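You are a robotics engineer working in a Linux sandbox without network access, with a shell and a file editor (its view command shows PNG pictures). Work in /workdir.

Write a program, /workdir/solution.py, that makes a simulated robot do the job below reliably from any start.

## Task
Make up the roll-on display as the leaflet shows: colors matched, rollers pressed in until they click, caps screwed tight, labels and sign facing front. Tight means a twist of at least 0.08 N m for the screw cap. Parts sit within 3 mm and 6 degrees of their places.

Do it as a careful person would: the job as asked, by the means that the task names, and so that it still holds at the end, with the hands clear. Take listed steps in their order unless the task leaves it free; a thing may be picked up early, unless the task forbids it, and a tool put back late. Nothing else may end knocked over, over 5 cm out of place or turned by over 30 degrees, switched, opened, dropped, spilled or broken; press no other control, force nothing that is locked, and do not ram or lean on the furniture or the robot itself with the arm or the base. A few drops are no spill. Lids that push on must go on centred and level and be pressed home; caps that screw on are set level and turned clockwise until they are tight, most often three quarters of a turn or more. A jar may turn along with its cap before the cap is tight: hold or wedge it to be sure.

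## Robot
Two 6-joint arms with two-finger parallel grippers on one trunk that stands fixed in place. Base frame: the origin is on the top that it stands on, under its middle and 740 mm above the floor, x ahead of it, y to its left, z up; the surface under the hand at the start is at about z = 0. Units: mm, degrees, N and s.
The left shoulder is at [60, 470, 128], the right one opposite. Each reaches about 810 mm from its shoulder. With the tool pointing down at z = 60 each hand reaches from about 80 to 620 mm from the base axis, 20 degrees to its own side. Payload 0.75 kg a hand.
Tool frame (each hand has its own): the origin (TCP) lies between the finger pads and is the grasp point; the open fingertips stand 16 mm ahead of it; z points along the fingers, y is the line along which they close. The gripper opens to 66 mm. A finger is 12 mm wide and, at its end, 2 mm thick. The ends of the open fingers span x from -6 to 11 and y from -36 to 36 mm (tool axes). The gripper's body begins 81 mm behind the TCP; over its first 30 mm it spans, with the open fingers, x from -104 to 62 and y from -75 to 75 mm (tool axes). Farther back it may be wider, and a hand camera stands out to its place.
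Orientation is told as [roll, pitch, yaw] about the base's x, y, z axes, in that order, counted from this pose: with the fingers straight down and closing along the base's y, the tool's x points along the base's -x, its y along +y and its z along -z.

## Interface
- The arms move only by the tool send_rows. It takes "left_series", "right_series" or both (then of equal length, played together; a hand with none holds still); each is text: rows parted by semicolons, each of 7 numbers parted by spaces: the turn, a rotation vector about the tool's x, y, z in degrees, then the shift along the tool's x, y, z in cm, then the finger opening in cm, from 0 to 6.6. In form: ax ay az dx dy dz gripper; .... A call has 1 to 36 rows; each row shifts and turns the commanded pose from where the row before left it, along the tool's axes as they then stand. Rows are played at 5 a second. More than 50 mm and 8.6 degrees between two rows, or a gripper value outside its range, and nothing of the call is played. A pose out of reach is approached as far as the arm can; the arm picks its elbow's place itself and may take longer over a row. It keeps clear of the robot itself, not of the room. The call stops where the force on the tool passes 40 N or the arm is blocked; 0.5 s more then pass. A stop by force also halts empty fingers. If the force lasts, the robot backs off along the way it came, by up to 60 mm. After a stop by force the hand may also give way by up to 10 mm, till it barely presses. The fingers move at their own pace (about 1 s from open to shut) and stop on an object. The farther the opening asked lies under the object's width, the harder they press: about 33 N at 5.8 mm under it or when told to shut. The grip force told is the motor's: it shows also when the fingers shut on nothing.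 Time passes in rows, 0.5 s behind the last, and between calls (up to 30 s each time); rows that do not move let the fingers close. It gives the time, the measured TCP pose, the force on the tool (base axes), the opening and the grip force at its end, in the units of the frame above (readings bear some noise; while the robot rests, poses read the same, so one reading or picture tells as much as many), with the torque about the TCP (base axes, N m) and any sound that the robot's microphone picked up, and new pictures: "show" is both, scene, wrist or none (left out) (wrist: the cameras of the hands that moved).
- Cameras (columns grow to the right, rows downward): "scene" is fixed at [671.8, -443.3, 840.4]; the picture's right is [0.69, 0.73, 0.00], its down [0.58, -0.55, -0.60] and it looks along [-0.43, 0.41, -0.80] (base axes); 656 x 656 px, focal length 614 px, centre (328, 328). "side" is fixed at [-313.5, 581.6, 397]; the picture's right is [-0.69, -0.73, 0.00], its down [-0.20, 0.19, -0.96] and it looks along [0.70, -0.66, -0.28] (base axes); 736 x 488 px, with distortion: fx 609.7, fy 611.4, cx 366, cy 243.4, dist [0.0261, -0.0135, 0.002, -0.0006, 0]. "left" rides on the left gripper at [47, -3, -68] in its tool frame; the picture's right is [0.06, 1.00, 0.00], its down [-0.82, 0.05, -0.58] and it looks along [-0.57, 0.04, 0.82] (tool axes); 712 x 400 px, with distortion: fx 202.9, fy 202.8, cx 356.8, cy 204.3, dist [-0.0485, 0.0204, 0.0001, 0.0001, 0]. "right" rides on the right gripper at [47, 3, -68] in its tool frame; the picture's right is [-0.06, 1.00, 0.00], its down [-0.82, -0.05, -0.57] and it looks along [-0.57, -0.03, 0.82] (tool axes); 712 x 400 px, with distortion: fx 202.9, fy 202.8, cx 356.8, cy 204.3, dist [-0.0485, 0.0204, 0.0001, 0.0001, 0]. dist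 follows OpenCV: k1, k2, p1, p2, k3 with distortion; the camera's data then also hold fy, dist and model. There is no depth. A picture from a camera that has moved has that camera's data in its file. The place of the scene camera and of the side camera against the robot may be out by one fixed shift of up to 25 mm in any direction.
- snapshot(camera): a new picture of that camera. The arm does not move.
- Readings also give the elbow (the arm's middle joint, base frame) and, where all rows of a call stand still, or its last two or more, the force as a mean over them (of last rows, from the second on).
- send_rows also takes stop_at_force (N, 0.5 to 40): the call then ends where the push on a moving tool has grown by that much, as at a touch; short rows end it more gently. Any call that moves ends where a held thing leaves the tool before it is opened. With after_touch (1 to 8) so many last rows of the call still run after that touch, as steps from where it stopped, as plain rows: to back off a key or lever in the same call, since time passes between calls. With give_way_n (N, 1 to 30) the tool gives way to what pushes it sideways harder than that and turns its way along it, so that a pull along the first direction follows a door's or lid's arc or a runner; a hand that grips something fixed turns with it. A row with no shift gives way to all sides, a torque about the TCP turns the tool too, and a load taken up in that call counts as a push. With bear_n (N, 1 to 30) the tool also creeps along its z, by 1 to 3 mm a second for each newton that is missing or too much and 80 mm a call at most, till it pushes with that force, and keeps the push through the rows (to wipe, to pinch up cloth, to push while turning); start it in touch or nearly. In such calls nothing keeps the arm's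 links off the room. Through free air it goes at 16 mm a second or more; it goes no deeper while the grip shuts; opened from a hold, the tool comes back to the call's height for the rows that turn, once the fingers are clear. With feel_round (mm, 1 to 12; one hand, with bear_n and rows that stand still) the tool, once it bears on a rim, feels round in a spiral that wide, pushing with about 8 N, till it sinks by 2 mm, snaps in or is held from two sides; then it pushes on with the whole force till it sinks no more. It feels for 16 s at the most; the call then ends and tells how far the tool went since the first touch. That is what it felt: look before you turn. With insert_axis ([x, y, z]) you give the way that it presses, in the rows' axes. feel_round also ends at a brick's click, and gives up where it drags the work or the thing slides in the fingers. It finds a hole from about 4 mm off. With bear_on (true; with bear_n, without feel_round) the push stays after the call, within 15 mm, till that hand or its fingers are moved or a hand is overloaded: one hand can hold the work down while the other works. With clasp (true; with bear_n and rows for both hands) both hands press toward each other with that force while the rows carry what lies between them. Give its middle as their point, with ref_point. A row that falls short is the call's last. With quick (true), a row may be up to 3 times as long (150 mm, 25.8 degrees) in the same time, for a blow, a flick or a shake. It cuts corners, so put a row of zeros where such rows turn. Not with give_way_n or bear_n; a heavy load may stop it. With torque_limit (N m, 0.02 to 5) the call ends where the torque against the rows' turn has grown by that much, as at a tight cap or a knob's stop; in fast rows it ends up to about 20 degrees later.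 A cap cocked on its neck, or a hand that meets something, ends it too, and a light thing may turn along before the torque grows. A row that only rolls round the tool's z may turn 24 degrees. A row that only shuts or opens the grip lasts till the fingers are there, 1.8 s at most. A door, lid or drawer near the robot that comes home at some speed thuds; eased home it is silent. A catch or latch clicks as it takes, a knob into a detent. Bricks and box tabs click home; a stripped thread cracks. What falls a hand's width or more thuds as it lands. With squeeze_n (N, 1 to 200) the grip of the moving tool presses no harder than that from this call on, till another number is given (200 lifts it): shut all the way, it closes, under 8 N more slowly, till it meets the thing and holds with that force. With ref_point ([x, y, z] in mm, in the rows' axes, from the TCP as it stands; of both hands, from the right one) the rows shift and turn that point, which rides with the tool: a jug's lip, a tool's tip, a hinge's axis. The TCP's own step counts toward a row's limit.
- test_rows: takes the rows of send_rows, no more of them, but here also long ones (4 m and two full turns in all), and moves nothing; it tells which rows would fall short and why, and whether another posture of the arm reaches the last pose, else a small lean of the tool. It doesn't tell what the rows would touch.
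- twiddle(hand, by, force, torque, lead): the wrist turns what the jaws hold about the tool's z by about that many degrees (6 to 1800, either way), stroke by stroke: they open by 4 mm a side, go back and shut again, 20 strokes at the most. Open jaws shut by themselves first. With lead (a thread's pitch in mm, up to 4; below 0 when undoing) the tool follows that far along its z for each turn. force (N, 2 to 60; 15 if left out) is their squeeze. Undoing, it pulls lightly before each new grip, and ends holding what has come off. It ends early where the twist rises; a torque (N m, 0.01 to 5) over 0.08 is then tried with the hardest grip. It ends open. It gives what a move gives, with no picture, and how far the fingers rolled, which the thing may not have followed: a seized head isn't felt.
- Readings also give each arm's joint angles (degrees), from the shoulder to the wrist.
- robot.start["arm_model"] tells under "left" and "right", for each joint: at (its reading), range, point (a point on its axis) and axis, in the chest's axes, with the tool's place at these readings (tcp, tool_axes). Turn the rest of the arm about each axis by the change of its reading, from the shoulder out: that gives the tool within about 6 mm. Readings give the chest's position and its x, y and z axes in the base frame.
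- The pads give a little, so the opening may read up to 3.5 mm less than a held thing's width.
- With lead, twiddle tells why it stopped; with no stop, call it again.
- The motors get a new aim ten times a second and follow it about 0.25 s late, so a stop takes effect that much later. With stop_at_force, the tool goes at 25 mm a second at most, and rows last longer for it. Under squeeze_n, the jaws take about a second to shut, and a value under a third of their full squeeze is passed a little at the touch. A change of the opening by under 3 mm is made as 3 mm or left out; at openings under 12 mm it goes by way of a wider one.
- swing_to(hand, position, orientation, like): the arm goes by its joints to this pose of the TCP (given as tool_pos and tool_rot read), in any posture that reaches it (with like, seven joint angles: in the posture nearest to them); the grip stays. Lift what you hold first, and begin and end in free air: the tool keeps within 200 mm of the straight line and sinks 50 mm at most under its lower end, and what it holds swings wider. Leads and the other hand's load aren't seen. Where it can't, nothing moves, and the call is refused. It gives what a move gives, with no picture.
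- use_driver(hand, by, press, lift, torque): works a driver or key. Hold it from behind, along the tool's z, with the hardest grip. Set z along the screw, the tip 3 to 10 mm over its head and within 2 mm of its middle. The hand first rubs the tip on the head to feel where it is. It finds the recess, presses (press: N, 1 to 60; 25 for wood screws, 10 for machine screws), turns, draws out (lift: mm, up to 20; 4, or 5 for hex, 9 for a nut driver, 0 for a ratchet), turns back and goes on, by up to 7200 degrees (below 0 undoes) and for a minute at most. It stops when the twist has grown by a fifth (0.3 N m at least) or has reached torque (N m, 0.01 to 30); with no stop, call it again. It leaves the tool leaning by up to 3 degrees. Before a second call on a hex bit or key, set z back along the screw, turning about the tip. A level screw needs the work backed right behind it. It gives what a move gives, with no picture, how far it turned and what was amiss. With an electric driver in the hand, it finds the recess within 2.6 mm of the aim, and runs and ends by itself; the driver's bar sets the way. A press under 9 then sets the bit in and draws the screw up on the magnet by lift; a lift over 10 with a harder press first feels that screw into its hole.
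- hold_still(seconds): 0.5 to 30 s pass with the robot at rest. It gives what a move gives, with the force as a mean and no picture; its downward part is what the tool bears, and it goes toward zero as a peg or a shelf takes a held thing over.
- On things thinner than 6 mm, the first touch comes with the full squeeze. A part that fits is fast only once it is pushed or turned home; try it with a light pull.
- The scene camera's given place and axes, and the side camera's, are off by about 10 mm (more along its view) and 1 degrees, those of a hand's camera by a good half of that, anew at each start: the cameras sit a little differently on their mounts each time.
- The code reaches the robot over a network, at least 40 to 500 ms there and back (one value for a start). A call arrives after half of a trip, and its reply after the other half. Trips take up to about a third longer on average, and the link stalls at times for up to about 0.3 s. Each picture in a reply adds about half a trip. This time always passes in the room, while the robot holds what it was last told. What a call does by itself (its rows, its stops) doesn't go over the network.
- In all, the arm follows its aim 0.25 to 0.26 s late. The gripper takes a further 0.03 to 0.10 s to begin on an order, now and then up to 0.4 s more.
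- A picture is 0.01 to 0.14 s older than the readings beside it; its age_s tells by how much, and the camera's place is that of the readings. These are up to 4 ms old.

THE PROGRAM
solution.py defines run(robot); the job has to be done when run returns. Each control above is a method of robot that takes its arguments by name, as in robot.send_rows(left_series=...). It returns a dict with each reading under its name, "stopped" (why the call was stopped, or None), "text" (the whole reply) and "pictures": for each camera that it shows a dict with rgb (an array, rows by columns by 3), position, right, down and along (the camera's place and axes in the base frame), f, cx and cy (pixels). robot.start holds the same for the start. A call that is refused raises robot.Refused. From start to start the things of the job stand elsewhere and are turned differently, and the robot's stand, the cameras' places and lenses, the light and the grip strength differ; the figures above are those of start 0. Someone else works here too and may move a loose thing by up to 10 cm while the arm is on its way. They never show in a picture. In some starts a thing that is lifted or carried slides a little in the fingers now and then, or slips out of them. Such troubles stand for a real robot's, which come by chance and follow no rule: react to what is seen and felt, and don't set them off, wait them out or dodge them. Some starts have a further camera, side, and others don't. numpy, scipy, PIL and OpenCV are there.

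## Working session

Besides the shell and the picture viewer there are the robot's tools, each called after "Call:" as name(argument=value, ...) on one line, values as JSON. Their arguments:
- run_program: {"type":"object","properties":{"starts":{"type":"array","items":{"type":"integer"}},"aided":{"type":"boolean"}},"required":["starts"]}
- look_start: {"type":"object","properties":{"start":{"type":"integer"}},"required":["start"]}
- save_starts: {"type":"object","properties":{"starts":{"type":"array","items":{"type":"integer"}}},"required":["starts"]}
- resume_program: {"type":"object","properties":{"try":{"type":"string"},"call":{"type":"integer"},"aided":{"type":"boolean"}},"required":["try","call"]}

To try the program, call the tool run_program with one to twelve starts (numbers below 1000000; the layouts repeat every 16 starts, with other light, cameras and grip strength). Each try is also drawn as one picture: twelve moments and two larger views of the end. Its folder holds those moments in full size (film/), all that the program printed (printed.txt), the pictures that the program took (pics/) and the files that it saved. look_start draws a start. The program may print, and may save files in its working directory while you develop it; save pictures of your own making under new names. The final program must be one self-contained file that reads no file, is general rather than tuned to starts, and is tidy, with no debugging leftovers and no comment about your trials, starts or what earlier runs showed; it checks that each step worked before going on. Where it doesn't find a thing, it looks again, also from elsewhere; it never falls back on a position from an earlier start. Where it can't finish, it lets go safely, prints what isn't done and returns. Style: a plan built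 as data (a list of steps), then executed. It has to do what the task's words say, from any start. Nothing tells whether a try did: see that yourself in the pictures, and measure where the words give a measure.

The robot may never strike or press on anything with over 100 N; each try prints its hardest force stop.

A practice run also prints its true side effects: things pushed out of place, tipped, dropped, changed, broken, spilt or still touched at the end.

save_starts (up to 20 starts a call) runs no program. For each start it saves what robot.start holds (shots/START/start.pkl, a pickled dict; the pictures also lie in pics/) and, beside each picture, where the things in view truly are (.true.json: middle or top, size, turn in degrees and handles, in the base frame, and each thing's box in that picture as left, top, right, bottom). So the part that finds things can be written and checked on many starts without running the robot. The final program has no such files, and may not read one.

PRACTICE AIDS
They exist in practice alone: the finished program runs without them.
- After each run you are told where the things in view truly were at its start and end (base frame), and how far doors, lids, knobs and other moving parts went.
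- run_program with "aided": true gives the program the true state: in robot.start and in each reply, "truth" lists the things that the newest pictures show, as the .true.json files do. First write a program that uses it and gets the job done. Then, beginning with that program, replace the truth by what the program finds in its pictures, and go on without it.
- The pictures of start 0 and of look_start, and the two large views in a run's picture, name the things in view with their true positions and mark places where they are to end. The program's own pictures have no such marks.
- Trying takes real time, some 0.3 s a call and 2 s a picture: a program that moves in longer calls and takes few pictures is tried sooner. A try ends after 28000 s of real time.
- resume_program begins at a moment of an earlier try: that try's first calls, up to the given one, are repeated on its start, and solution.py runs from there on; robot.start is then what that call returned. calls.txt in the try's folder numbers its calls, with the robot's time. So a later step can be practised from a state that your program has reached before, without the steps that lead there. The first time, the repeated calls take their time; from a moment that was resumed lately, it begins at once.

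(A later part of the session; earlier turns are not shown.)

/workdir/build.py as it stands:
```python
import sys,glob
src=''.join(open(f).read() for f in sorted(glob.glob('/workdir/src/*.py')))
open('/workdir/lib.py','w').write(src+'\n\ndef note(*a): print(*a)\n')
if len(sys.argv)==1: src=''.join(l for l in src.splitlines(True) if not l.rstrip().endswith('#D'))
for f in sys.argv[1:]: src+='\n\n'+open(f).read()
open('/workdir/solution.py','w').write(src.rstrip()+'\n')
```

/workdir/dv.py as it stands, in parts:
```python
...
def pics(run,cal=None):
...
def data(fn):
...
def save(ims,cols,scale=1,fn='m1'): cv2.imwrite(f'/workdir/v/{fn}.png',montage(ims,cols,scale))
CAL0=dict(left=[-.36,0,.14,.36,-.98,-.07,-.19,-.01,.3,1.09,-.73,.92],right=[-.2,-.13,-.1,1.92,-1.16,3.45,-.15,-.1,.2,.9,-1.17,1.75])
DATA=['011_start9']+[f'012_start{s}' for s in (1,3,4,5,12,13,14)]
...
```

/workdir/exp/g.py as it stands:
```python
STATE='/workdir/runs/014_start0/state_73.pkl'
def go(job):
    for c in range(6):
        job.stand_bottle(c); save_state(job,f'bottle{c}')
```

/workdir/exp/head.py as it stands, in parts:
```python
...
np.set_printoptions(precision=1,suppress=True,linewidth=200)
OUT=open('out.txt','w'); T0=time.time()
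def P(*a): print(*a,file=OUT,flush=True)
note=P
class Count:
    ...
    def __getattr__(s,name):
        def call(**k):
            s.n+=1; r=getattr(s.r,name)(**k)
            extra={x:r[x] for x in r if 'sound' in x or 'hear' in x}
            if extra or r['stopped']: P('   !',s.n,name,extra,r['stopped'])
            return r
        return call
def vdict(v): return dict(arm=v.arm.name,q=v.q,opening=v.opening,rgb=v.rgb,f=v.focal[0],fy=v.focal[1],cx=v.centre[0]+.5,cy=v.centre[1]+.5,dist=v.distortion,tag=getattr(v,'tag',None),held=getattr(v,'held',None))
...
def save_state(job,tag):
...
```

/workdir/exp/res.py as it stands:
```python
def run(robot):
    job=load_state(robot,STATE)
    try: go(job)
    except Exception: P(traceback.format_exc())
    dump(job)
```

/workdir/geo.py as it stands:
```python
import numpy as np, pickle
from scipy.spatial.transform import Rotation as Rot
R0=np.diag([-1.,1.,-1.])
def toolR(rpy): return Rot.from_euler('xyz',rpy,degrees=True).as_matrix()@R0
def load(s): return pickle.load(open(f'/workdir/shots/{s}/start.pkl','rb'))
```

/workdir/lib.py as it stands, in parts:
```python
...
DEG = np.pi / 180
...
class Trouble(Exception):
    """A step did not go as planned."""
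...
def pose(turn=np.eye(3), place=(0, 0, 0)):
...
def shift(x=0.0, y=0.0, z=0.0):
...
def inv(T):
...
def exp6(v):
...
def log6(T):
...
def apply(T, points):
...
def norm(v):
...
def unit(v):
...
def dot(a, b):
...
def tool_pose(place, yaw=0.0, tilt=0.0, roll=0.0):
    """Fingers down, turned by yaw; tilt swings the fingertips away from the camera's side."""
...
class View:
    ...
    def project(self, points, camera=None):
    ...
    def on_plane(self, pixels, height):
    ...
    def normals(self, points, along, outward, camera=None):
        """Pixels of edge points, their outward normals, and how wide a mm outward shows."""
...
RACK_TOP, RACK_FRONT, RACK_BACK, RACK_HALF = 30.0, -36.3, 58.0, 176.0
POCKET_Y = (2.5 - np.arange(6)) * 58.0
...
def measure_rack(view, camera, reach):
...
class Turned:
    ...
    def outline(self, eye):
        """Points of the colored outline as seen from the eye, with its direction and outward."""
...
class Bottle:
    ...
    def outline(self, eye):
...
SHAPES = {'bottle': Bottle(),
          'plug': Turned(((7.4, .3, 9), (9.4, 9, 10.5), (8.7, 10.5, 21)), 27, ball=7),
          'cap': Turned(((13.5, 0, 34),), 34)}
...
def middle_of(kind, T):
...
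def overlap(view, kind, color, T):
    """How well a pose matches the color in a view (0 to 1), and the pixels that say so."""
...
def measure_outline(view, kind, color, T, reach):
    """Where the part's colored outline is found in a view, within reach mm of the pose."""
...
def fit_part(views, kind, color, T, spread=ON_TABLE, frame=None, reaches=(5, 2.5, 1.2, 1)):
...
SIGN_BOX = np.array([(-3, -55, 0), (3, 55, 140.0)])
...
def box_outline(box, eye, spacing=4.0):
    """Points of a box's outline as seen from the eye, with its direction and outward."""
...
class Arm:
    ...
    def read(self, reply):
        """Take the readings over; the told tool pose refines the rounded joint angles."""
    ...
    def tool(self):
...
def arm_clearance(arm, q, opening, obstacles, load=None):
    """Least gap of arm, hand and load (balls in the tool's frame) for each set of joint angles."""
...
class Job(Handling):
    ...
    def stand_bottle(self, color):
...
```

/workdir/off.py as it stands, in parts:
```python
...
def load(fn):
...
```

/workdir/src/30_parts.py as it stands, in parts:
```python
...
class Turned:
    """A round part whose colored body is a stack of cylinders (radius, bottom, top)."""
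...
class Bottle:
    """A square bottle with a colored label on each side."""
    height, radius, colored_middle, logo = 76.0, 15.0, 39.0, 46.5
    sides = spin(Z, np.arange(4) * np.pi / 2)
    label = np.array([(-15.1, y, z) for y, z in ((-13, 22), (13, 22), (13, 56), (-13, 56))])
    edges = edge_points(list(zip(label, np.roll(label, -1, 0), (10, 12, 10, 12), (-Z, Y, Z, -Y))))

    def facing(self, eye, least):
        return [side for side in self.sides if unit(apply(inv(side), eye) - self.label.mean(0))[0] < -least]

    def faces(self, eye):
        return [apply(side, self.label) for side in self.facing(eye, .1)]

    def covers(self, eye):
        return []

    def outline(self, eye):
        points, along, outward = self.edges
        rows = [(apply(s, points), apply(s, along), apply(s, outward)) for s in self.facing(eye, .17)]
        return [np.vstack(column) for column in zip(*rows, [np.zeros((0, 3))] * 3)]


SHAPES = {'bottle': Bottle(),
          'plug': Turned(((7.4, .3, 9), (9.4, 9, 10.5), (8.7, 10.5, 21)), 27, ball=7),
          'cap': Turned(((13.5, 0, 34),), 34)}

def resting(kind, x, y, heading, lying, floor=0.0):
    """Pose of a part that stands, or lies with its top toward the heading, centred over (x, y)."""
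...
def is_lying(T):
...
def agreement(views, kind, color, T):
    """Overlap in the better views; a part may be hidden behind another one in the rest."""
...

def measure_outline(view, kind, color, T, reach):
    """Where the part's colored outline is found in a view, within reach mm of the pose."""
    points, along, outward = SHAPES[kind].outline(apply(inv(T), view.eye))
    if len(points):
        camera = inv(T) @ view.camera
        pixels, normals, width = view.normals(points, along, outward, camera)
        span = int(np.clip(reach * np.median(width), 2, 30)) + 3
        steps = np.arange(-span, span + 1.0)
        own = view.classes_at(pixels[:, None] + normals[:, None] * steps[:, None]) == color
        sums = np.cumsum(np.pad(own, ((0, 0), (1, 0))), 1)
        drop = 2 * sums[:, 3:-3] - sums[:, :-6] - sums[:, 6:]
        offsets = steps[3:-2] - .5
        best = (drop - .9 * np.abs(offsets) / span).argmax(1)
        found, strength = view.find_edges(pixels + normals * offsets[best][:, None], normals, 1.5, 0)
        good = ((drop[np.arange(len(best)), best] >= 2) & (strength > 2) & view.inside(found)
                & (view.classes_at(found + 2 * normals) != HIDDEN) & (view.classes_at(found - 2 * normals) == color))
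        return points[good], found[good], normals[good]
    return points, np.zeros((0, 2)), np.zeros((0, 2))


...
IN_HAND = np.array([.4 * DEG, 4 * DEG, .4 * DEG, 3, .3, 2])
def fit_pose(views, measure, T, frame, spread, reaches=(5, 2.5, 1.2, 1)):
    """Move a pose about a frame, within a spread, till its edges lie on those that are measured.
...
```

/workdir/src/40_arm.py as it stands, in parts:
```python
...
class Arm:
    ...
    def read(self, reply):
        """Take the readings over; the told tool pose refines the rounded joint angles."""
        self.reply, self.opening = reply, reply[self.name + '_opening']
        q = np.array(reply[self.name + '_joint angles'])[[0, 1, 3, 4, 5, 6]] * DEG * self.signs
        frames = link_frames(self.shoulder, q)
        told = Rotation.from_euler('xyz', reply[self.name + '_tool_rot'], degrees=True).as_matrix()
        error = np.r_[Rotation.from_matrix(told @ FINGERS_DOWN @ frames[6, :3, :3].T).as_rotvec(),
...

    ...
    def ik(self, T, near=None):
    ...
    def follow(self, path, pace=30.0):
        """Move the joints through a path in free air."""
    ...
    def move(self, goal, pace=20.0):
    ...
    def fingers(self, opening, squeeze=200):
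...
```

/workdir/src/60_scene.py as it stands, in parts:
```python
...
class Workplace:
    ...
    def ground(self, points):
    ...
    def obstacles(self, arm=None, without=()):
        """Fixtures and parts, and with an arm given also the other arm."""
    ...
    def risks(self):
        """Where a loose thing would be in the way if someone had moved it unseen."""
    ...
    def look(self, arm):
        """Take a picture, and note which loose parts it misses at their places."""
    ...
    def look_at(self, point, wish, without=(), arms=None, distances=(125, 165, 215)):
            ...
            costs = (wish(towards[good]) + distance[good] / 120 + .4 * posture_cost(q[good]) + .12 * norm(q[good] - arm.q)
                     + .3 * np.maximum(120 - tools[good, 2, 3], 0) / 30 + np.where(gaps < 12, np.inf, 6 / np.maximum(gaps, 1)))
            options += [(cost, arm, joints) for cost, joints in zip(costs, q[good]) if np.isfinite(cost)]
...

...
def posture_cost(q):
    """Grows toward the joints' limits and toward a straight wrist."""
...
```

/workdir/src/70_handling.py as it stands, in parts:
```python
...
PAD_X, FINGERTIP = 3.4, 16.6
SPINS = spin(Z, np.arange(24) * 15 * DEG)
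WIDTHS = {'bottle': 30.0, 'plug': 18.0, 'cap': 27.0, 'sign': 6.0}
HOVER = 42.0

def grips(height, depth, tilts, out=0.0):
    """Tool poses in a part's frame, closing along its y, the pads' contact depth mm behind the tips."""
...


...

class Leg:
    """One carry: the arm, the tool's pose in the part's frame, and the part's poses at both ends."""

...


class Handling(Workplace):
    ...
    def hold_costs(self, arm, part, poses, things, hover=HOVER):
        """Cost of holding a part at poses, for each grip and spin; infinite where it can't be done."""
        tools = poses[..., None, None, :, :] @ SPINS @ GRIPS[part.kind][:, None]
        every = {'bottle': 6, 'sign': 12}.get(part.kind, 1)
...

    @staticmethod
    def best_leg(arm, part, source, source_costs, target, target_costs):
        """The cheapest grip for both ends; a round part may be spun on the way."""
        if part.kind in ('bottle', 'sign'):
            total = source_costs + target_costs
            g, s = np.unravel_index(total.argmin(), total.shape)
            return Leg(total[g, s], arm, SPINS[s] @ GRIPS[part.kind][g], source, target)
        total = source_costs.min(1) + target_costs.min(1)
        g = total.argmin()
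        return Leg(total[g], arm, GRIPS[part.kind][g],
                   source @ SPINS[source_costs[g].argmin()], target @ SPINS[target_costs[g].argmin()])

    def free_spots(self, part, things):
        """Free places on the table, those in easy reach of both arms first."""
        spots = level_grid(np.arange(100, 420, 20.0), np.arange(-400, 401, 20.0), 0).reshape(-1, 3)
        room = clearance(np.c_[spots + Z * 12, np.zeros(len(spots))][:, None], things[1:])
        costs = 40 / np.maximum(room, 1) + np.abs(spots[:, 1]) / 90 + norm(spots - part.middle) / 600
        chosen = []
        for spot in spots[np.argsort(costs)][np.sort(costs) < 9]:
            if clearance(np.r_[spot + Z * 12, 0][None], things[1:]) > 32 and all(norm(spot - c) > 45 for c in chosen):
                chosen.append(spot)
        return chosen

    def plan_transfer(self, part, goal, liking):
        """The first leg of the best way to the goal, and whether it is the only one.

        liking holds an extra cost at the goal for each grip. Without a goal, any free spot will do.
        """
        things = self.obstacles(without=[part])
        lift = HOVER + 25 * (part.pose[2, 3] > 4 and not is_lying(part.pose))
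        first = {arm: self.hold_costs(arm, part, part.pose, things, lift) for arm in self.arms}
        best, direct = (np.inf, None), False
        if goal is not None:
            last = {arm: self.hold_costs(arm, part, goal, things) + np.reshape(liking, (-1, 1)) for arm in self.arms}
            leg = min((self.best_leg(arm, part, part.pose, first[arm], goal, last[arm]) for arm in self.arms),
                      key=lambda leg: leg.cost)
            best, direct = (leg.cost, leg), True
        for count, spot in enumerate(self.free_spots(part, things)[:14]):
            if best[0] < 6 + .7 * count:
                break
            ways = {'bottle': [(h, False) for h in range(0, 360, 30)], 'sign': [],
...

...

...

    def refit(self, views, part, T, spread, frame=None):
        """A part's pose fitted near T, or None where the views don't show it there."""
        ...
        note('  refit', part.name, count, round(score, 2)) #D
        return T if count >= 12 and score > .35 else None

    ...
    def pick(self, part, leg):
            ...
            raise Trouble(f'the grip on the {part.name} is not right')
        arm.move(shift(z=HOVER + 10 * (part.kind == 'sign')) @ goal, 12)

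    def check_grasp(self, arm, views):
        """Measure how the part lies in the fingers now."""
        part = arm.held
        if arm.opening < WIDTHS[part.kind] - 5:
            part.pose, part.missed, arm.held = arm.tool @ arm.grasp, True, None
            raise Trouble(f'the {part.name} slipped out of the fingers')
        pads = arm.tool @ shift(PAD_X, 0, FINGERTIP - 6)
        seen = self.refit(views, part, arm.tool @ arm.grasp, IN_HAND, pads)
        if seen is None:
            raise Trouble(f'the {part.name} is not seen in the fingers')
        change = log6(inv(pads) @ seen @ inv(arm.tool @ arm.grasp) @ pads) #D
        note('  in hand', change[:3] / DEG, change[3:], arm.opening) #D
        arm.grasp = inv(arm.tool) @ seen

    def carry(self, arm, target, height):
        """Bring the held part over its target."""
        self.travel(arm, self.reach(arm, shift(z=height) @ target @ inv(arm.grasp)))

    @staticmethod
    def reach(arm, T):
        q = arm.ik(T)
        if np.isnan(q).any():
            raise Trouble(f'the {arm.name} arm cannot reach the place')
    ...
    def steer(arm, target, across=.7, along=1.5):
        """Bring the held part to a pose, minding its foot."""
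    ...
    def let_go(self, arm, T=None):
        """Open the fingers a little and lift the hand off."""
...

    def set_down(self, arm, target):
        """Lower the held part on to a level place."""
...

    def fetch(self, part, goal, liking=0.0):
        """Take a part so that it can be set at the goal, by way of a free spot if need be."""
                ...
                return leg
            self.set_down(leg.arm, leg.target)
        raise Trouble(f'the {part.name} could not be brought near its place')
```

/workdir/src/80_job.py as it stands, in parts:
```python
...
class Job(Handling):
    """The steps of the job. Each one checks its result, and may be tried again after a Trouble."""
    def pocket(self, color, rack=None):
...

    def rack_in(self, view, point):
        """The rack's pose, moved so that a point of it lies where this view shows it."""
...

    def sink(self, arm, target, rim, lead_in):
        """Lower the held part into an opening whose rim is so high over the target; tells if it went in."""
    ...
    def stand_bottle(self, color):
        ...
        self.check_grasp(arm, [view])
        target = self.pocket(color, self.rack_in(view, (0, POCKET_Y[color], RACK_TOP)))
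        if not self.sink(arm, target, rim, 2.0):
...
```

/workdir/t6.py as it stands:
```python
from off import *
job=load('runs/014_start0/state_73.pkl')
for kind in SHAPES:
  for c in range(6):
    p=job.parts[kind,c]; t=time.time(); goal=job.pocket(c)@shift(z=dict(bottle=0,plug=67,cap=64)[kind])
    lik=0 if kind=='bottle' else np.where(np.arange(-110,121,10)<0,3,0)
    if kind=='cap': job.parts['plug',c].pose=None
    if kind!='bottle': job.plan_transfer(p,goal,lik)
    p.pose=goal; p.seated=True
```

```bash
cd /workdir && cat >> dv.py <<'E'
def draw(v,kind,T,im,col=(0,255,0),k=1):
    pts=SHAPES[kind].outline(apply(inv(T),v.eye))[0] if kind in SHAPES else box_outline(SIGN_BOX,apply(inv(T),v.eye))[0]
    for p in v.project(apply(T,pts)): cv2.circle(im,tuple(np.int32((p+.5)*k-.5)),0 if k<2 else 1,col,-1)
def show(run,idx,cols=2,k=1,crop=None,parts=()):
    A,rack,V,extra=data(f'runs/{run}/data.pkl'); d=pickle.load(open(f'runs/{run}/data.pkl','rb'))['views']; ims=[]
    for i in idx:
        v=V[i]; im=cv2.resize(v.rgb[...,::-1],None,fx=k,fy=k,interpolation=cv2.INTER_CUBIC); h=d[i].get('held')
        if h: draw(v,h[0],v.tool@h[2],im,k=k)
        for p in parts: draw(v,p[0],extra[p],im,(255,255,0),k)
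        if crop: im=im[int(crop[2]*k):int(crop[3]*k),int(crop[0]*k):int(crop[1]*k)].copy()
        cv2.putText(im,f'{i} c{v.tag} o{v.opening}',(3,14),0,.5,(0,255,255)); ims.append(im)
    save(ims,cols); return A,rack,V,extra
E
python3 -c "
from dv import *
show('015_start0',[2,3,4,5][-4:] if 0 else [-4,-3,-2,-1],parts=[('bottle',0)])"; tail -22 runs/015_start0/calls.txt | tr '\n' ';'
```

```text
73 138.5 s send_rows;74 142.0 s send_rows;75 142.9 s send_rows;76 151.2 s send_rows;77 153.3 s send_rows;78 154.3 s send_rows;79 160.5 s send_rows;80 161.6 s send_rows;81 162.6 s send_rows;82 164.0 s send_rows;83 165.0 s send_rows;84 166.2 s send_rows;85 167.6 s send_rows;86 168.9 s send_rows;87 171.1 s send_rows;88 175.4 s send_rows;89 176.4 s send_rows;90 177.3 s send_rows;91 178.2 s send_rows;92 179.2 s send_rows;93 180.1 s send_rows;94 181.0 s send_rows;
```

View /workdir/v/m1.png

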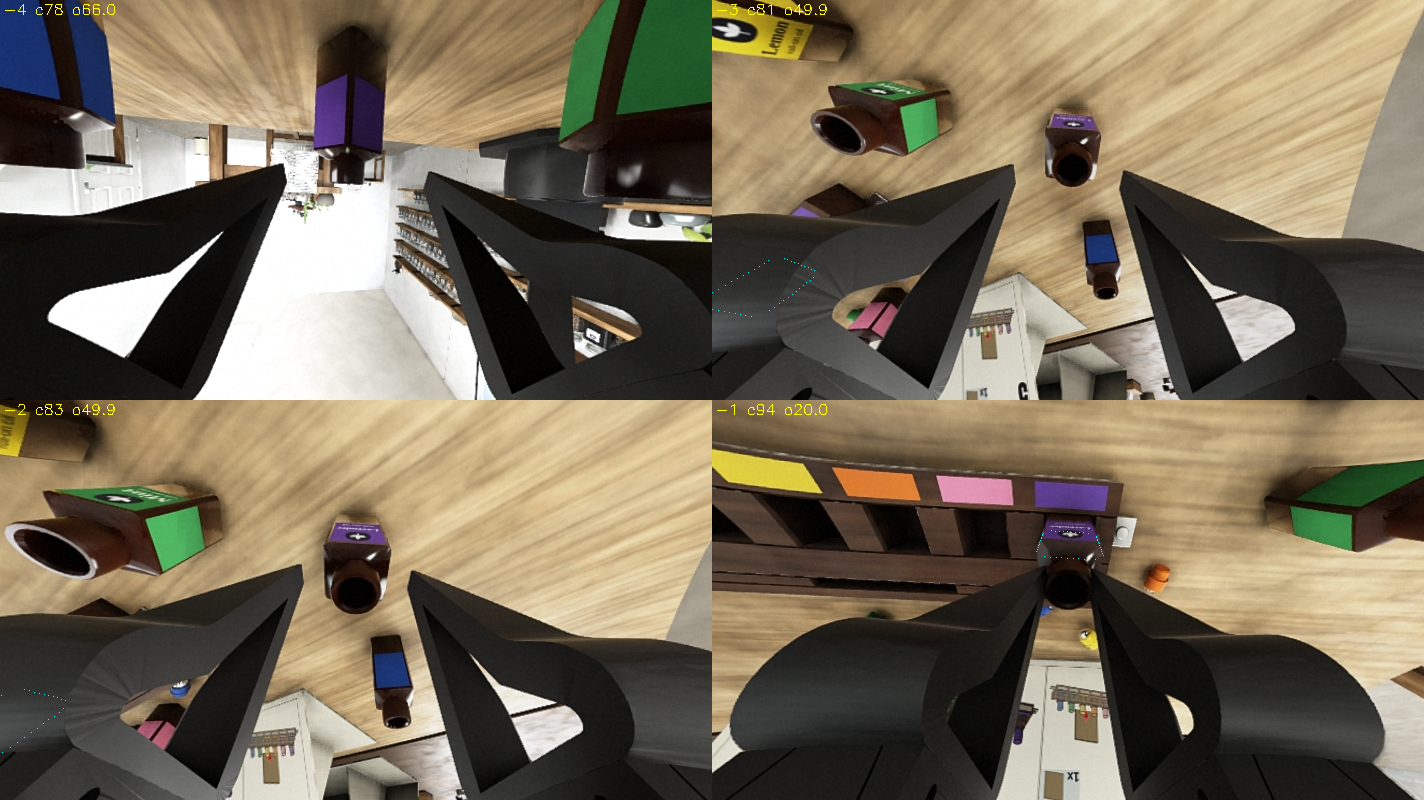

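```bash
cd /workdir && python3 - <<'E'
s=open('exp/head.py').read()
s=s.replace("            return r\n","""            h=k.get('hand') or ('left' if 'left_series' in k else 'right')
            print(s.n,name,h,r['time'],'rows',k.get(h+'_series','').count(';')+1,r[h+'_tool_pos'],r[h+'_tool_rot'],'F',r[h+'_force'],'o',r[h+'_opening'],r[h+'_finger_force'],file=LOG,flush=True)
            return r
""").replace("T0=time.time()","LOG=open('log.txt','w'); T0=time.time()")
open('exp/head.py','w').write(s)
s=open('src/60_scene.py').read()
s=s.replace("+ .3 * np.maximum(120 - tools[good, 2, 3], 0) / 30 + np.where(gaps < 12, np.inf, 6 / np.maximum(gaps, 1)))","+ np.maximum(125 - tools[good, 2, 3], 0) / 30 + np.where(gaps < 15, np.inf, 12 / np.maximum(gaps, 1)))")
open('src/60_scene.py','w').write(s)
E
(echo "STATE='/workdir/runs/014_start0/state_73.pkl'"; cat <<'E'
def go(job):
    for c in range(6):
        job.stand_bottle(c); save_state(job,f'bottle{c}')
E
) > exp/g.py; python3 build.py exp/head.py exp/res.py exp/g.py
```

```text
(no output)
```

Call:
resume_program(try="014_start0", call=73)

```text
start 0: the program ran to its end; ended at 223 s after 42 calls; force stops 0; side effects: none; picture: runs/016_start0/film.png
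truly, at the start (base frame, mm): lavender oil bottle middle [389.0, 362.0, 38.0], turned -126.0 degrees; rose oil bottle middle [455.0, 13.0, 38.0], turned -28.0 degrees; orange oil bottle middle [214.0, 190.0, 38.0], turned 60.0 degrees; lemon oil bottle middle [252.0, 262.0, 38.0], turned 94.0 degrees; mint oil bottle middle [318.0, 281.0, 38.0], turned -136.0 degrees; juniper oil bottle middle [498.0, 329.0, 38.0], turned 65.0 degrees; wooden sign middle [431.0, -367.0, 76.0], turned -83.0 degrees; roller plug middle [92.0, -247.0, 9.0], turned 52.0 degrees; screw cap middle [344.0, -364.0, 17.0], turned -128.0 degrees; roller plug middle [279.0, -177.0, 9.0], turned -29.0 degrees; screw cap middle [142.0, -363.0, 17.0], turned -100.0 degrees; roller plug middle [388.0, 196.0, 9.0], turned -7.0 degrees; screw cap middle [249.0, -263.0, 17.0], turned -86.0 degrees; roller plug middle [463.0, 144.0, 9.0], turned -138.0 degrees; screw cap middle [307.0, -447.0, 17.0], turned -125.0 degrees; roller plug middle [457.0, -81.0, 9.0], turned 33.0 degrees
truly, at the end (base frame, mm): lavender oil bottle middle [350.0, 115.0, 46.0], turned -91.0 degrees; rose oil bottle middle [475.0, 16.0, 38.0], turned -15.0 degrees; orange oil bottle middle [214.0, 190.0, 38.0], turned 60.0 degrees; lemon oil bottle middle [252.0, 262.0, 38.0], turned 94.0 degrees; mint oil bottle middle [318.0, 281.0, 38.0], turned -136.0 degrees; juniper oil bottle middle [498.0, 329.0, 38.0], turned 65.0 degrees; wooden sign middle [431.0, -367.0, 76.0], turned -83.0 degrees; roller plug middle [92.0, -247.0, 9.0], turned 52.0 degrees; screw cap middle [344.0, -364.0, 17.0], turned -128.0 degrees; roller plug middle [279.0, -177.0, 9.0], turned -29.0 degrees; screw cap middle [142.0, -363.0, 17.0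], turned -100.0 degrees; roller plug middle [388.0, 196.0, 9.0], turned -7.0 degrees; screw cap middle [249.0, -263.0, 17.0], turned -86.0 degrees; roller plug middle [463.0, 144.0, 9.0], turned -138.0 degrees; screw cap middle [307.0, -447.0, 17.0], turned -125.0 degrees; roller plug middle [457.0, -81.0, 9.0], turned 33.0 degrees
```

```bash
cd /workdir && grep -v ' pic ' runs/016_start0/out.txt | cut -c1-220 | head -60; sed -n 9,30p runs/016_start0/log.txt
```

```text
locate lavender bottle [(np.float64(0.93), array([388.8, 361.6,  34.8]), np.False_), (np.float64(0.77), array([394.4, 366.6,  14.2]), np.True_)]
logo [nan nan  0. nan]
logo [ 0.  0.  0. nan]
plan lavender bottle left direct 0.45 tilts [0, 0] q [-18.1   7.3 115.3  -1.2  57.8  17.6] [-49.9  24.9  86.   -1.   69.4 -51.2] [351.8 116.5   8. ]
  refit lavender bottle 25 0.67
  hover [0.1 0.  0.9] [ 2.5  1.5 -0.5]
  refit lavender bottle 32 0.73
  hover [-0.1 -0.2  0. ] [ 0.5 -0.5 -0.4]
  at [-0.  -0.1  0. ] [-0.2 -0.   0.3] 54.736929792764
  shut 29.1 32.4
  refit lavender bottle 27 0.65
  in hand [ 0.3  1.9 -0. ] [ 0.2 -0.   0.7] 29.1
  no rack
  sink 1 [-0.5  0.8 18.2] [-1.2, 1.4, -1.0]
  sink 5 [-1.2  1.5 15.9] [-2.2, 2.8, 0.1]
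  home [-0.2 -0.1  0.6] [1.8, -0.8, 0.1]
===== bottle0 call 98 wall 17
locate rose bottle [(np.float64(0.93), array([458.9,  13.3,  35.8]), np.False_), (np.float64(0.77), array([454.9,  18. ,  14.1]), np.True_)]
logo [nan nan nan  0.]
logo [ 1.  0. nan  0.]
plan rose bottle left direct 0.63 tilts [15, 15] q [-50.4  47.   50.1   4.6  69.1 -23.1] [-50.8  25.9  85.6 -12.2  57.5  43.1] [351.9  58.5   8. ]
  refit rose bottle 26 0.92
  hover [-0.1 -0.2  1. ] [-0.  -0.  -1.5]
  refit rose bottle 37 0.94
  hover [0.  0.1 0.8] [-0.1  0.1  0.2]
  at [ 0.2 -0.1 -0.2] [-0.1 -1.4  1. ] 56.71736969480682
  shut 29.1 33.2
   ! 115 send_rows {} stopped in row 1 (left hand): the held thing left the tool; the commanded pose is now the measured one
Traceback (most recent call last):
  File "solution.py", line 1767, in run
    try: go(job)
         ~~^^^^^
  File "solution.py", line 1775, in go
    job.stand_bottle(c); save_state(job,f'bottle{c}')
    ~~~~~~~~~~~~~~~~^^^
  File "solution.py", line 1715, in stand_bottle
    self.carry(arm, self.pocket(color), HOVER)
    ~~~~~~~~~~^^^^^^^^^^^^^^^^^^^^^^^^^^^^^^^^
  File "solution.py", line 1638, in carry
    self.travel(arm, self.reach(arm, shift(z=height) @ target @ inv(arm.grasp)))
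    ~~~~~~~~~~~^^^^^^^^^^^^^^^^^^^^^^^^^^^^^^^^^^^^^^^^^^^^^^^^^^^^^^^^^^^^^^^^^
  File "solution.py", line 1210, in travel
    arm.follow(find_route(arm, q, self.obstacles(arm), self.risks(), load, level), 22 if arm.held else 35)
    ~~~~~~~~~~^^^^^^^^^^^^^^^^^^^^^^^^^^^^^^^^^^^^^^^^^^^^^^^^^^^^^^^^^^^^^^^^^^^^^^^^^^^^^^^^^^^^^^^^^^^^
  File "solution.py", line 975, in follow
    self.play(aims, pace)
    ~~~~~~~~~^^^^^^^^^^^^
  File "solution.py", line 963, in play
    raise Trouble(f'the {self.name} arm was stopped: {self.reply["stopped"]}')
<run_path>.Trouble: the left arm was stopped: stopped in row 1 (left hand): the held thing left the tool; the commanded pose is now the measured one

82 send_rows left 162.8 rows 3 [392.8, 360.0, 74.6] [-1.1, 0.2, -34.3] F [0.6, -0.4, 1.5] o 49.9 0.1
83 send_rows left 163.8 rows 1 [392.5, 360.1, 74.0] [-1.1, 0.2, -34.3] F [0.6, -0.1, 0.5] o 49.9 0.1
84 send_rows left 164.8 rows 1 [393.0, 359.7, 68.4] [-1.0, -0.1, -34.1] F [1.3, 0.1, 1.9] o 49.9 0.1
85 send_rows left 166.2 rows 3 [392.7, 359.3, 56.1] [-1.1, -0.1, -34.1] F [2.0, 0.8, 2.1] o 49.9 0.1
86 send_rows left 167.5 rows 1 [392.5, 359.3, 55.7] [-1.1, -0.1, -34.1] F [1.6, 0.3, 6.3] o 29.1 32.4
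87 send_rows left 169.6 rows 7 [390.9, 359.3, 95.4] [-1.2, 0.4, -34.2] F [0.4, 0.2, -3.4] o 29.1 33.3
88 send_rows left 174.0 rows 18 [351.4, 116.2, 110.6] [-0.5, 0.9, 1.3] F [-2.6, 3.1, -0.9] o 29.1 33.3
89 send_rows left 174.9 rows 1 [352.7, 116.3, 102.3] [-0.6, 0.8, 1.8] F [1.3, 0.0, 0.1] o 29.1 33.1
90 send_rows left 175.9 rows 1 [352.8, 116.7, 101.3] [-0.5, 0.8, 1.8] F [-0.1, 0.6, 0.1] o 29.1 32.7
91 send_rows left 177.2 rows 2 [352.5, 115.8, 95.3] [-0.3, -0.7, 1.8] F [3.3, -3.9, -0.8] o 29.1 33.1
92 send_rows left 178.1 rows 1 [352.6, 116.0, 95.1] [-0.2, -0.9, 1.6] F [2.2, -2.0, -2.1] o 29.1 33.2
93 send_rows left 179.9 rows 4 [352.0, 117.0, 87.1] [0.0, -0.9, 1.5] F [-1.2, 1.4, -1.0] o 29.1 32.6
94 send_rows left 180.9 rows 1 [351.6, 117.4, 84.8] [0.3, -0.7, 1.5] F [-2.2, 2.8, 0.1] o 29.1 33.6
95 send_rows left 182.2 rows 3 [352.7, 116.0, 75.0] [-0.3, -1.2, 1.5] F [-0.4, -1.3, 0.8] o 29.1 33.6
96 send_rows left 183.1 rows 1 [352.2, 116.4, 69.5] [-0.3, -1.2, 1.5] F [1.8, -0.8, 0.1] o 29.1 32.8
97 send_rows left 184.3 rows 1 [351.5, 117.1, 67.2] [0.1, -0.9, 1.5] F [-0.7, 0.9, -0.2] o 50.2 0.1
98 send_rows left 186.8 rows 9 [352.7, 116.0, 111.1] [0.0, -0.8, 1.5] F [-0.1, -0.4, -2.5] o 50.2 0.1
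99 send_rows left 189.4 rows 9 [423.1, 30.5, 127.1] [-1.4, -29.2, -17.6] F [-2.9, 3.5, -0.5] o 66.0 0.1
100 send_rows left 190.3 rows 1 [423.7, 29.5, 126.6] [-1.3, -29.4, -17.8] F [-3.0, 3.6, -0.1] o 66.0 0.0
101 send_rows left 195.1 rows 19 [300.2, 447.6, 272.4] [-0.9, 0.4, 0.9] F [3.0, -0.2, 1.3] o 66.0 0.0
102 send_rows right 199.3 rows 17 [467.1, -29.6, 125.9] [-0.6, -28.8, 102.3] F [-4.3, -3.5, -0.7] o 65.8 0.0
103 send_rows right 200.2 rows 1 [467.7, -28.3, 126.2] [-0.8, -29.0, 102.7] F [-4.0, -3.0, -0.3] o 65.8 0.0
```

```bash
cd /workdir && tail -4 runs/016_start0/log.txt; cat runs/016_start0/printed.txt | tail -3; ls runs/016_start0/film
```

```text
112 send_rows left 217.8 rows 3 [457.5, 12.1, 58.0] [-1.4, -14.6, -26.2] F [1.0, -1.5, 1.7] o 49.9 0.1
113 send_rows left 219.2 rows 1 [458.5, 13.1, 57.4] [-1.0, -14.8, -26.3] F [1.2, 0.2, 6.6] o 29.1 33.2
114 send_rows left 221.9 rows 10 [457.4, 13.0, 95.3] [-1.1, -14.2, -26.5] F [-1.3, 0.7, -2.5] o 30.4 0.4
115 send_rows left 223.1 rows 12 [458.1, 12.7, 101.2] [-1.3, -14.7, -26.5] F [-3.8, 3.3, -1.7] o 0.0 26.3
00_138s.png
01_151s.png
02_159s.png
03_159s.png
04_170s.png
05_180s.png
06_189s.png
07_200s.png
08_211s.png
09_211s.png
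10_223s.png
11_223s.png
```

```bash
cd /workdir && cat > c4.py <<'E'
from dv import *
import collections
res=pickle.load(open('c3.pkl','rb')); R=collections.defaultdict(list)
sets=[(data(f'runs/{r}/data.pkl')[2],res[r]) for r in DATA]
st=pickle.load(open('runs/014_start0/state_73.pkl','rb'))
sets.append((data('runs/014_start0/data.pkl')[2]+pics('010_start0',CAL0)[1][28:]+data('runs/016_start0/data.pkl')[2][:4],{(p['kind'],p['color']):p['pose'] for p in st['parts'][:18]}))
for V,poses in sets:
  for (kind,c),T in poses.items():
    for v in V:
        sc,px=overlap(v,kind,c,T)
        if sc<.6 or px<150: continue
        # shift only across the ray
        m=middle_of(kind,T); r=unit(m-v.eye); a=unit(np.cross(r,Z+.01*X)); F=pose(np.stack([a,np.cross(r,a),r],1),m)
        T2,n=fit_part([v],kind,c,T,np.array([.01,.01,.01,3,3,.01]),F)
        p,f,nn=measure_outline(v,kind,c,T2,1)
        if len(p)<20: continue
        e=dot(f-v.project(apply(T2,p)),nn); P0,al,out=SHAPES[kind].outline(apply(inv(T2),v.eye)); idx=[np.argmin(norm(P0-x)) for x in p]
        w=v.normals(P0[idx],al[idx],out[idx],inv(T2)@v.camera)[2]
        if kind=='bottle': g=np.where(p[:,2]<22.1,'low',np.where(p[:,2]>55.9,'high','side'))
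        else:
            side=np.abs(al[idx][:,2])>.9
            g=np.array([f"{'side' if s else 'ring'} r{norm(x[:2]):.1f}"+('' if s else f' z{x[2]:.1f}') for s,x in zip(side,p)])
        for k in set(g):
            if (g==k).sum()>=4: R[kind,k].append((np.median(e[g==k]),np.median(w[g==k]),c))
for k in sorted(R):
    d=np.array(R[k])
    if len(d)<15: continue
    A=np.c_[np.ones(len(d)),d[:,1]]; co=np.linalg.lstsq(A,d[:,0],rcond=None)[0]; big=d[:,1]>1.2
    print(k,len(d),'px,mm',co,'sd',(A@co-d[:,0]).std().round(2),'near',big.sum(),(d[big,0]/d[big,1]).mean().round(2),'bycol',np.array([d[d[:,2]==c,0].mean() for c in range(6)]))
E
python3 c4.py 2>&1 | grep -v Warn
```

```text
('bottle', np.str_('high')) 308 px,mm [-0.18 -0.12] sd 0.26 near 15 -0.24 bycol [-0.22 -0.32 -0.19 -0.22 -0.23 -0.47]
('bottle', np.str_('low')) 319 px,mm [-0.18 -0.18] sd 0.3 near 7 -0.2 bycol [-0.33 -0.27 -0.21 -0.25 -0.28 -0.43]
('bottle', np.str_('side')) 347 px,mm [ 0.15 -0.39] sd 0.44 near 40 -0.33 bycol [-0.22 -0.33  0.02 -0.29  0.03  0.06]
('cap', np.str_('ring r13.5 z0.0')) 231 px,mm [-0.18 -0.21] sd 0.52 near 22 -0.26 bycol [-0.24 -0.88 -0.16 -0.4  -0.22 -0.45]
('cap', np.str_('ring r13.5 z34.0')) 337 px,mm [-0.18 -0.06] sd 0.35 near 35 -0.23 bycol [-0.17 -0.42 -0.24 -0.22 -0.19 -0.15]
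('cap', np.str_('side r13.5')) 382 px,mm [-0.19  0.  ] sd 0.38 near 49 -0.09 bycol [-0.36 -0.34 -0.05 -0.14 -0.13 -0.25]
('plug', np.str_('ring r7.4 z0.3')) 306 px,mm [-0.68  0.13] sd 0.71 near 56 -0.34 bycol [-0.63 -0.63 -0.32 -0.69 -0.37 -0.63]
('plug', np.str_('ring r8.7 z21.0')) 259 px,mm [-0.32 -0.28] sd 0.63 near 52 -0.43 bycol [-0.61 -0.93 -0.42 -0.71 -0.37 -0.46]
('plug', np.str_('ring r9.4 z10.5')) 125 px,mm [-0.01 -0.19] sd 0.79 near 34 -0.13 bycol [-0.22 -0.96 -0.09 -0.14  0.15 -0.06]
('plug', np.str_('ring r9.4 z9.0')) 218 px,mm [-0.48  0.13] sd 0.86 near 43 -0.18 bycol [-0.06 -0.96 -0.23 -0.27 -0.17 -0.38]
('plug', np.str_('side r7.4')) 184 px,mm [-0.08  0.  ] sd 0.5 near 42 0.02 bycol [ 0.02 -0.39 -0.18 -0.11  0.12  0.01]
('plug', np.str_('side r8.7')) 315 px,mm [-0.17  0.04] sd 0.47 near 72 -0.09 bycol [-0.28 -0.13  0.06 -0.23 -0.08 -0.09]
```

```bash
cd /workdir && python3 - <<'E'
s=open('src/30_parts.py').read()
s=s.replace("((-13, 22), (13, 22), (13, 56), (-13, 56))","((-12.8, 22.2), (12.8, 22.2), (12.8, 55.9), (-12.8, 55.9))")
s=s.replace("((7.4, .3, 9), (9.4, 9, 10.5), (8.7, 10.5, 21))","((7.45, .45, 9), (9.4, 9, 10.5), (8.72, 10.5, 20.75))")
s=s.replace("Turned(((13.5, 0, 34),), 34)","Turned(((13.5, .15, 33.95),), 34)")
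s=s.replace("        return points[good], found[good], normals[good]\n    return points, np.zeros","        return points[good], (found + EDGE_BIAS * normals)[good], normals[good]\n    return points, np.zeros")
s=s.replace("def measure_outline(","EDGE_BIAS = .18  # pixels by which a colored outline shows too far in\n\n\ndef measure_outline(")
open('src/30_parts.py','w').write(s)

s=open('src/70_handling.py').read()
a=s.index("def grips("); b=s.index("class Leg")
s=s[:a]+'''def grips(tilts, *places):
    """Tool poses in a part's frame, closing along its y, with their tilts and costs.

    A place gives the pads' contact (x, z) on the part, its depth behind the fingertips, and a cost.
    """
    rows = [(shift(x, 0, z) @ tool_pose((0, 0, 0), 0, tilt * DEG) @ shift(-PAD_X, 0, depth - FINGERTIP), tilt, cost)
            for x, z, depth, cost in places for tilt in tilts]
    return [np.array(column) for column in zip(*rows)]


GRIPS = {'bottle': grips(range(-90, 121, 15), (0, 38, 7, 0), (0, 51, 6, .8)),
         'plug': grips(range(-110, 121, 10), (0, 17, 6.5, 0), (0, 17, 4, 1.5)),
         'cap': grips(range(-110, 121, 10), (0, 22, 9, 0), (0, 22, 5, 1.5)),
         'sign': grips(range(0, 61, 10), (0, 122, 6, 0), (-15, 122, 6, .3), (-30, 122, 6, 1))}


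'''+s[b:]
s=s.replace("SPINS @ GRIPS[part.kind][:, None]","SPINS @ GRIPS[part.kind][0][:, None]")
s=s.replace('''        if part.kind in ('bottle', 'sign'):
            total = source_costs + target_costs
''','''        poses, _, costs = GRIPS[part.kind]
        if part.kind in ('bottle', 'sign'):
            total = source_costs + target_costs + costs[:, None]
''').replace("SPINS[s] @ GRIPS[part.kind][g]","SPINS[s] @ poses[g]").replace("target_costs.min(1)\n","target_costs.min(1) + costs\n").replace("Leg(total[g], arm, GRIPS[part.kind][g],","Leg(total[g], arm, poses[g],")
a=s.index("    def check_grasp("); b=s.index("    def carry(")
s=s[:a]+'''    def check_grasp(self, arm, views):
        """Measure how the part lies in the fingers now; it may have slid or turned."""
        part, T = arm.held, arm.tool @ arm.grasp
        pads = arm.tool @ shift(PAD_X, 0, FINGERTIP - 6)
        if arm.opening < WIDTHS[part.kind] / 3:
            raise Trouble(f'the {part.name} slipped out of the fingers')
        seen = self.refit(views, part, T, IN_HAND, pads, .6)
        if seen is None and part.kind in SHAPES:
            reach = SHAPES[part.kind].height / 2
            moves = [pads @ exp6(np.array([0, turn * DEG, 0, x * reach, 0, z * reach])) @ inv(pads) @ T
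                     for turn in range(-60, 61, 15) for x in np.linspace(-.8, .8, 9) for z in np.linspace(-.4, 1.1, 11)]
            best = max(moves, key=lambda option: agreement(views, part.kind, part.color, option))
            seen = self.refit(views, part, best, IN_HAND * [2, 2, 2, 1, 1, 1], pads, .4)
        if seen is None:
            raise Trouble(f'the {part.name} is not seen in the fingers')
        change = log6(inv(pads) @ seen @ inv(T) @ pads) #D
        note('  in hand', change[:3] / DEG, change[3:], arm.opening) #D
        arm.grasp = inv(arm.tool) @ seen
        if abs(arm.opening - WIDTHS[part.kind] + 1) > 4:
            raise Trouble(f'the {part.name} slid in the fingers')

'''+s[b:]
s=s.replace("def refit(self, views, part, T, spread, frame=None):","def refit(self, views, part, T, spread, frame=None, least=.35):").replace("score > .35 else None","score > least else None")
a=s.index("    def set_down("); b=s.index("    def fetch(")
s=s[:a]+'''    @staticmethod
    def touch_down(arm, target, above, below):
        """Lower the held part in small steps till it rests on something; gives its height over the target."""
        start = arm.force[2]
        for height in np.arange(above, -below - .1, -2.5):
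            arm.move(shift(z=height) @ target @ inv(arm.grasp), 6)
            reached = (arm.tool @ arm.grasp)[2, 3] - target[2, 3]
            note('  touch', height, (arm.tool @ arm.grasp)[:3, 3] - target[:3, 3], arm.force) #D
            if reached - height > 3 or arm.force[2] - start > 9:
                arm.follow([arm.q])
                break
        return reached

    def set_down(self, arm, target):
        """Lower the held part on to a level place and let go."""
        self.steer(arm, shift(z=9) @ target, 2.5, 2.5)
        self.touch_down(arm, target, 3, 7)
        self.let_go(arm, target)

    def put_aside(self, arm):
        """Set down whatever an arm holds, in the grip as it is, on a free spot."""
        part = arm.held
        try:
            self.check_grasp(arm, [self.look(arm)])
        except Trouble:
            self.note_losses()
        if arm.held:
            part.pose, things, options = arm.tool @ arm.grasp, self.obstacles(arm), []
            rests = [arm.source] + [resting(part.kind, *spot[:2], heading * DEG, lying)
                                    for spot in (self.free_spots(part, things) if part.kind in SHAPES else ())
                                    for heading in range(0, 360, 30) for lying in (False, True)]
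            for number, rest in enumerate(rests):
                targets = rest @ SPINS[::{'bottle': 6, 'sign': 24}.get(part.kind, 1)]
                tools = targets @ inv(arm.grasp)
                q = np.stack([arm.ik(shift(z=height) @ tools) for height in (1.5, HOVER)], 1)
                for k in np.flatnonzero(~np.isnan(q).any((1, 2)) & (tools[:, 2, 2] < -.5) & (np.abs(tools[:, 2, 1]) < .3)):
                    if arm_clearance(arm, q[k], arm.opening + 9, things).min() > 0:
                        unsteady = is_lying(rest) != (part.kind == 'plug')
                        options.append((posture_cost(q[k, 0]) + norm(rest[:3, 3] - part.middle) / 100 + 6 * unsteady, targets[k]))
            if not options:
                raise Trouble(f'there is no place to put the {part.name} down')
            target = min(options, key=lambda option: option[0])[1]
            self.carry(arm, target, HOVER + 20 * (target[2, 3] > 4 and not is_lying(target)))
            self.set_down(arm, target)

    def note_losses(self):
        for arm in self.arms:
            part = arm.held
            if part and arm.opening < WIDTHS[part.kind] / 3:
                part.pose, part.missed, arm.held = arm.tool @ arm.grasp, True, None

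    def recover(self):
        """After a trouble: both hands empty and well above the table."""
        for arm in self.arms:
            arm.read(self.robot.hold_still(seconds=.5))
        self.note_losses()
        for arm in self.arms:
            low = (arm.tool @ arm.grasp if arm.held else arm.tool)[2, 3]
            wanted = 45 + (self.ground(arm.tool[:3, 3]) if arm.held and self.calibrated else 60)
            if not arm.held and arm.opening > 3 and arm.grip < arm.opening - 1:
                arm.fingers(arm.opening + 8)
            if low < wanted:
                arm.move(shift(z=wanted - low) @ arm.tool, 10)
            if arm.held:
                self.put_aside(arm)

'''+s[b:]
s=s.replace('''            self.set_down(leg.arm, leg.target)''','''            self.carry(leg.arm, leg.target, HOVER)
            self.check_grasp(leg.arm, [self.look(leg.arm)])
            self.set_down(leg.arm, leg.target)''')
s=s.replace("        arm.move(shift(z=HOVER + 10 * (part.kind == 'sign')) @ goal, 12)\n","        arm.move(shift(z=HOVER + 10 * (part.kind == 'sign')) @ goal, 12)\n        if abs(arm.opening - WIDTHS[part.kind] + 1) > 4:\n            raise Trouble(f'the {part.name} slid in the fingers')\n")
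open('src/70_handling.py','w').write(s)

s=open('src/40_arm.py').read()
s=s.replace("self.reply, self.opening = reply, reply[self.name + '_opening']","self.reply, self.opening = reply, reply[self.name + '_opening']\n        self.force = np.array(reply[self.name + '_force'])")
open('src/40_arm.py','w').write(s)
s=open('src/60_scene.py').read()
s=s.replace("self.obstacles(arm), self.risks(), load, level), 22 if arm.held else 35)","self.obstacles(arm), () if arm.held else self.risks(), load, level),\n                   22 if arm.held else 35)")
open('src/60_scene.py','w').write(s)

s=open('src/80_job.py').read()
a=s.index("    def rack_in("); b=s.index("    def sink(")
s=s[:a]+'''    def rack_in(self, view):
        """The rack's pose as this view shows it."""
        frame = pose(place=view.on_plane(view.project(view.tool[:3, 3] + 40 * view.tool[:3, 2]), RACK_TOP))
        seen, count = fit_pose([view], lambda view, T, reach: measure_rack(view, inv(T) @ view.camera, reach + 1),
                               self.rack, frame, np.array([.1 * DEG, .1 * DEG, .3 * DEG, 2, 2, .7]), (4, 2, 1))
        note('  rack', count, apply(seen @ inv(self.rack), frame[:3, 3]) - frame[:3, 3]) #D
        return seen if count > 30 else self.rack

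'''+s[b:]
s=s.replace("self.rack_in(view, (0, POCKET_Y[color], RACK_TOP))","self.rack_in(view)")
s=s.replace("self.carry(arm, self.pocket(color), HOVER)\n        self.steer(arm, shift(z=rim + 12) @ self.pocket(color), 2, 3)","self.carry(arm, self.pocket(color), rim + 25)\n        if abs(arm.opening - WIDTHS['bottle'] + 1) < 4:\n            self.steer(arm, shift(z=rim + 16) @ self.pocket(color), 3, 4)")
s+='''

def attempt(job, action, *arguments, tries=6):
    for _ in range(tries):
        try:
            return action(job, *arguments)
        except Trouble as trouble:
            note('TROUBLE', trouble) #D
            for _ in range(3):
                try:
                    job.recover()
                    break
                except Trouble as again:
                    note('TROUBLE in recovery', again) #D
    raise Trouble('too many tries')
'''
open('src/80_job.py','w').write(s)
E
sed -i 's/np.where(np.arange(-110,121,10)<0,3,0)/np.where(GRIPS[kind][1]<0,3,0)/' t6.py
(echo "STATE='/workdir/runs/014_start0/state_73.pkl'"; cat <<'E'
def go(job):
    for c in range(6):
        attempt(job,Job.stand_bottle,c); save_state(job,f'bottle{c}')
E
) > exp/g.py; python3 build.py exp/head.py exp/res.py exp/g.py; python3 t6.py
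```

```text
plan lavender plug right direct 3.2 tilts [-14, 80] q [ 67.3  -6.2 143.4  17.6  47.9  64.4] [ 77.   43.8  81.   70.2 -48.  -53.7] [351.8 116.5  75. ]
plan rose plug right direct 3.7 tilts [-14, 80] q [ 47.5   8.5 124.4  13.8  38.3 127.4] [ 75.2  35.5  97.9  62.1 -50.1 -42.8] [351.9  58.5  75. ]
plan orange plug left direct 3.46 tilts [-14, 80] q [-35.7  31.9  85.5  -7.8  74.8 -27.6] [-72.6  28.1 112.4 -57.3 -53.3  31.4] [352.    0.5  75. ]
plan lemon plug left direct 2.93 tilts [-44, 50] q [-27.1  25.5 110.1 -76.   27.8 -76.9] [-75.6  44.4  58.9  50.9  71.2 -92.6] [352.2 -57.5  75. ]
plan mint plug right relay 8.6 tilts [6, 6] q [44.9 45.1 60.4 -2.3 69.5 10.8] [82.3 31.4 85.3 -7.6 63.7 83.5] [126.5   0.   10.1]Traceback (most recent call last):
  File "/workdir/t6.py", line 8, in <module>
    if kind!='bottle': job.plan_transfer(p,goal,lik)
                       ~~~~~~~~~~~~~~~~~^^^^^^^^^^^^
  File "/workdir/lib.py", line 1518, in plan_transfer
    raise Trouble(f'no way to carry the {part.name} was found')
lib.Trouble: no way to carry the juniper plug was found
```

Call:
resume_program(try="014_start0", call=73)

```text
start 0: the program ran to its end; ended at 601 s after 257 calls; force stops 0; side effects: none; picture: runs/017_start0/film.png
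truly, at the start (base frame, mm): lavender oil bottle middle [389.0, 362.0, 38.0], turned -126.0 degrees; rose oil bottle middle [455.0, 13.0, 38.0], turned -28.0 degrees; orange oil bottle middle [214.0, 190.0, 38.0], turned 60.0 degrees; lemon oil bottle middle [252.0, 262.0, 38.0], turned 94.0 degrees; mint oil bottle middle [318.0, 281.0, 38.0], turned -136.0 degrees; juniper oil bottle middle [498.0, 329.0, 38.0], turned 65.0 degrees; wooden sign middle [431.0, -367.0, 76.0], turned -83.0 degrees; roller plug middle [92.0, -247.0, 9.0], turned 52.0 degrees; screw cap middle [344.0, -364.0, 17.0], turned -128.0 degrees; roller plug middle [279.0, -177.0, 9.0], turned -29.0 degrees; screw cap middle [142.0, -363.0, 17.0], turned -100.0 degrees; roller plug middle [388.0, 196.0, 9.0], turned -7.0 degrees; screw cap middle [249.0, -263.0, 17.0], turned -86.0 degrees; roller plug middle [463.0, 144.0, 9.0], turned -138.0 degrees; screw cap middle [307.0, -447.0, 17.0], turned -125.0 degrees; roller plug middle [457.0, -81.0, 9.0], turned 33.0 degrees
truly, at the end (base frame, mm): lavender oil bottle middle [350.0, 116.0, 46.0], turned -90.0 degrees; rose oil bottle middle [350.0, 58.0, 46.0], turned -90.0 degrees; orange oil bottle middle [350.0, -1.0, 46.0], turned -90.0 degrees; lemon oil bottle middle [252.0, 262.0, 38.0], turned 94.0 degrees; mint oil bottle middle [318.0, 281.0, 38.0], turned -136.0 degrees; juniper oil bottle middle [498.0, 329.0, 38.0], turned 65.0 degrees; wooden sign middle [431.0, -367.0, 76.0], turned -83.0 degrees; roller plug middle [92.0, -247.0, 9.0], turned 52.0 degrees; screw cap middle [344.0, -364.0, 17.0], turned -128.0 degrees; roller plug middle [279.0, -177.0, 9.0], turned -29.0 degrees; screw cap middle [142.0, -363.0, 17.0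], turned -100.0 degrees; roller plug middle [388.0, 196.0, 9.0], turned -7.0 degrees; screw cap middle [249.0, -263.0, 17.0], turned -86.0 degrees; roller plug middle [463.0, 144.0, 9.0], turned -138.0 degrees; screw cap middle [307.0, -447.0, 17.0], turned -125.0 degrees; roller plug middle [457.0, -81.0, 9.0], turned 33.0 degrees
```

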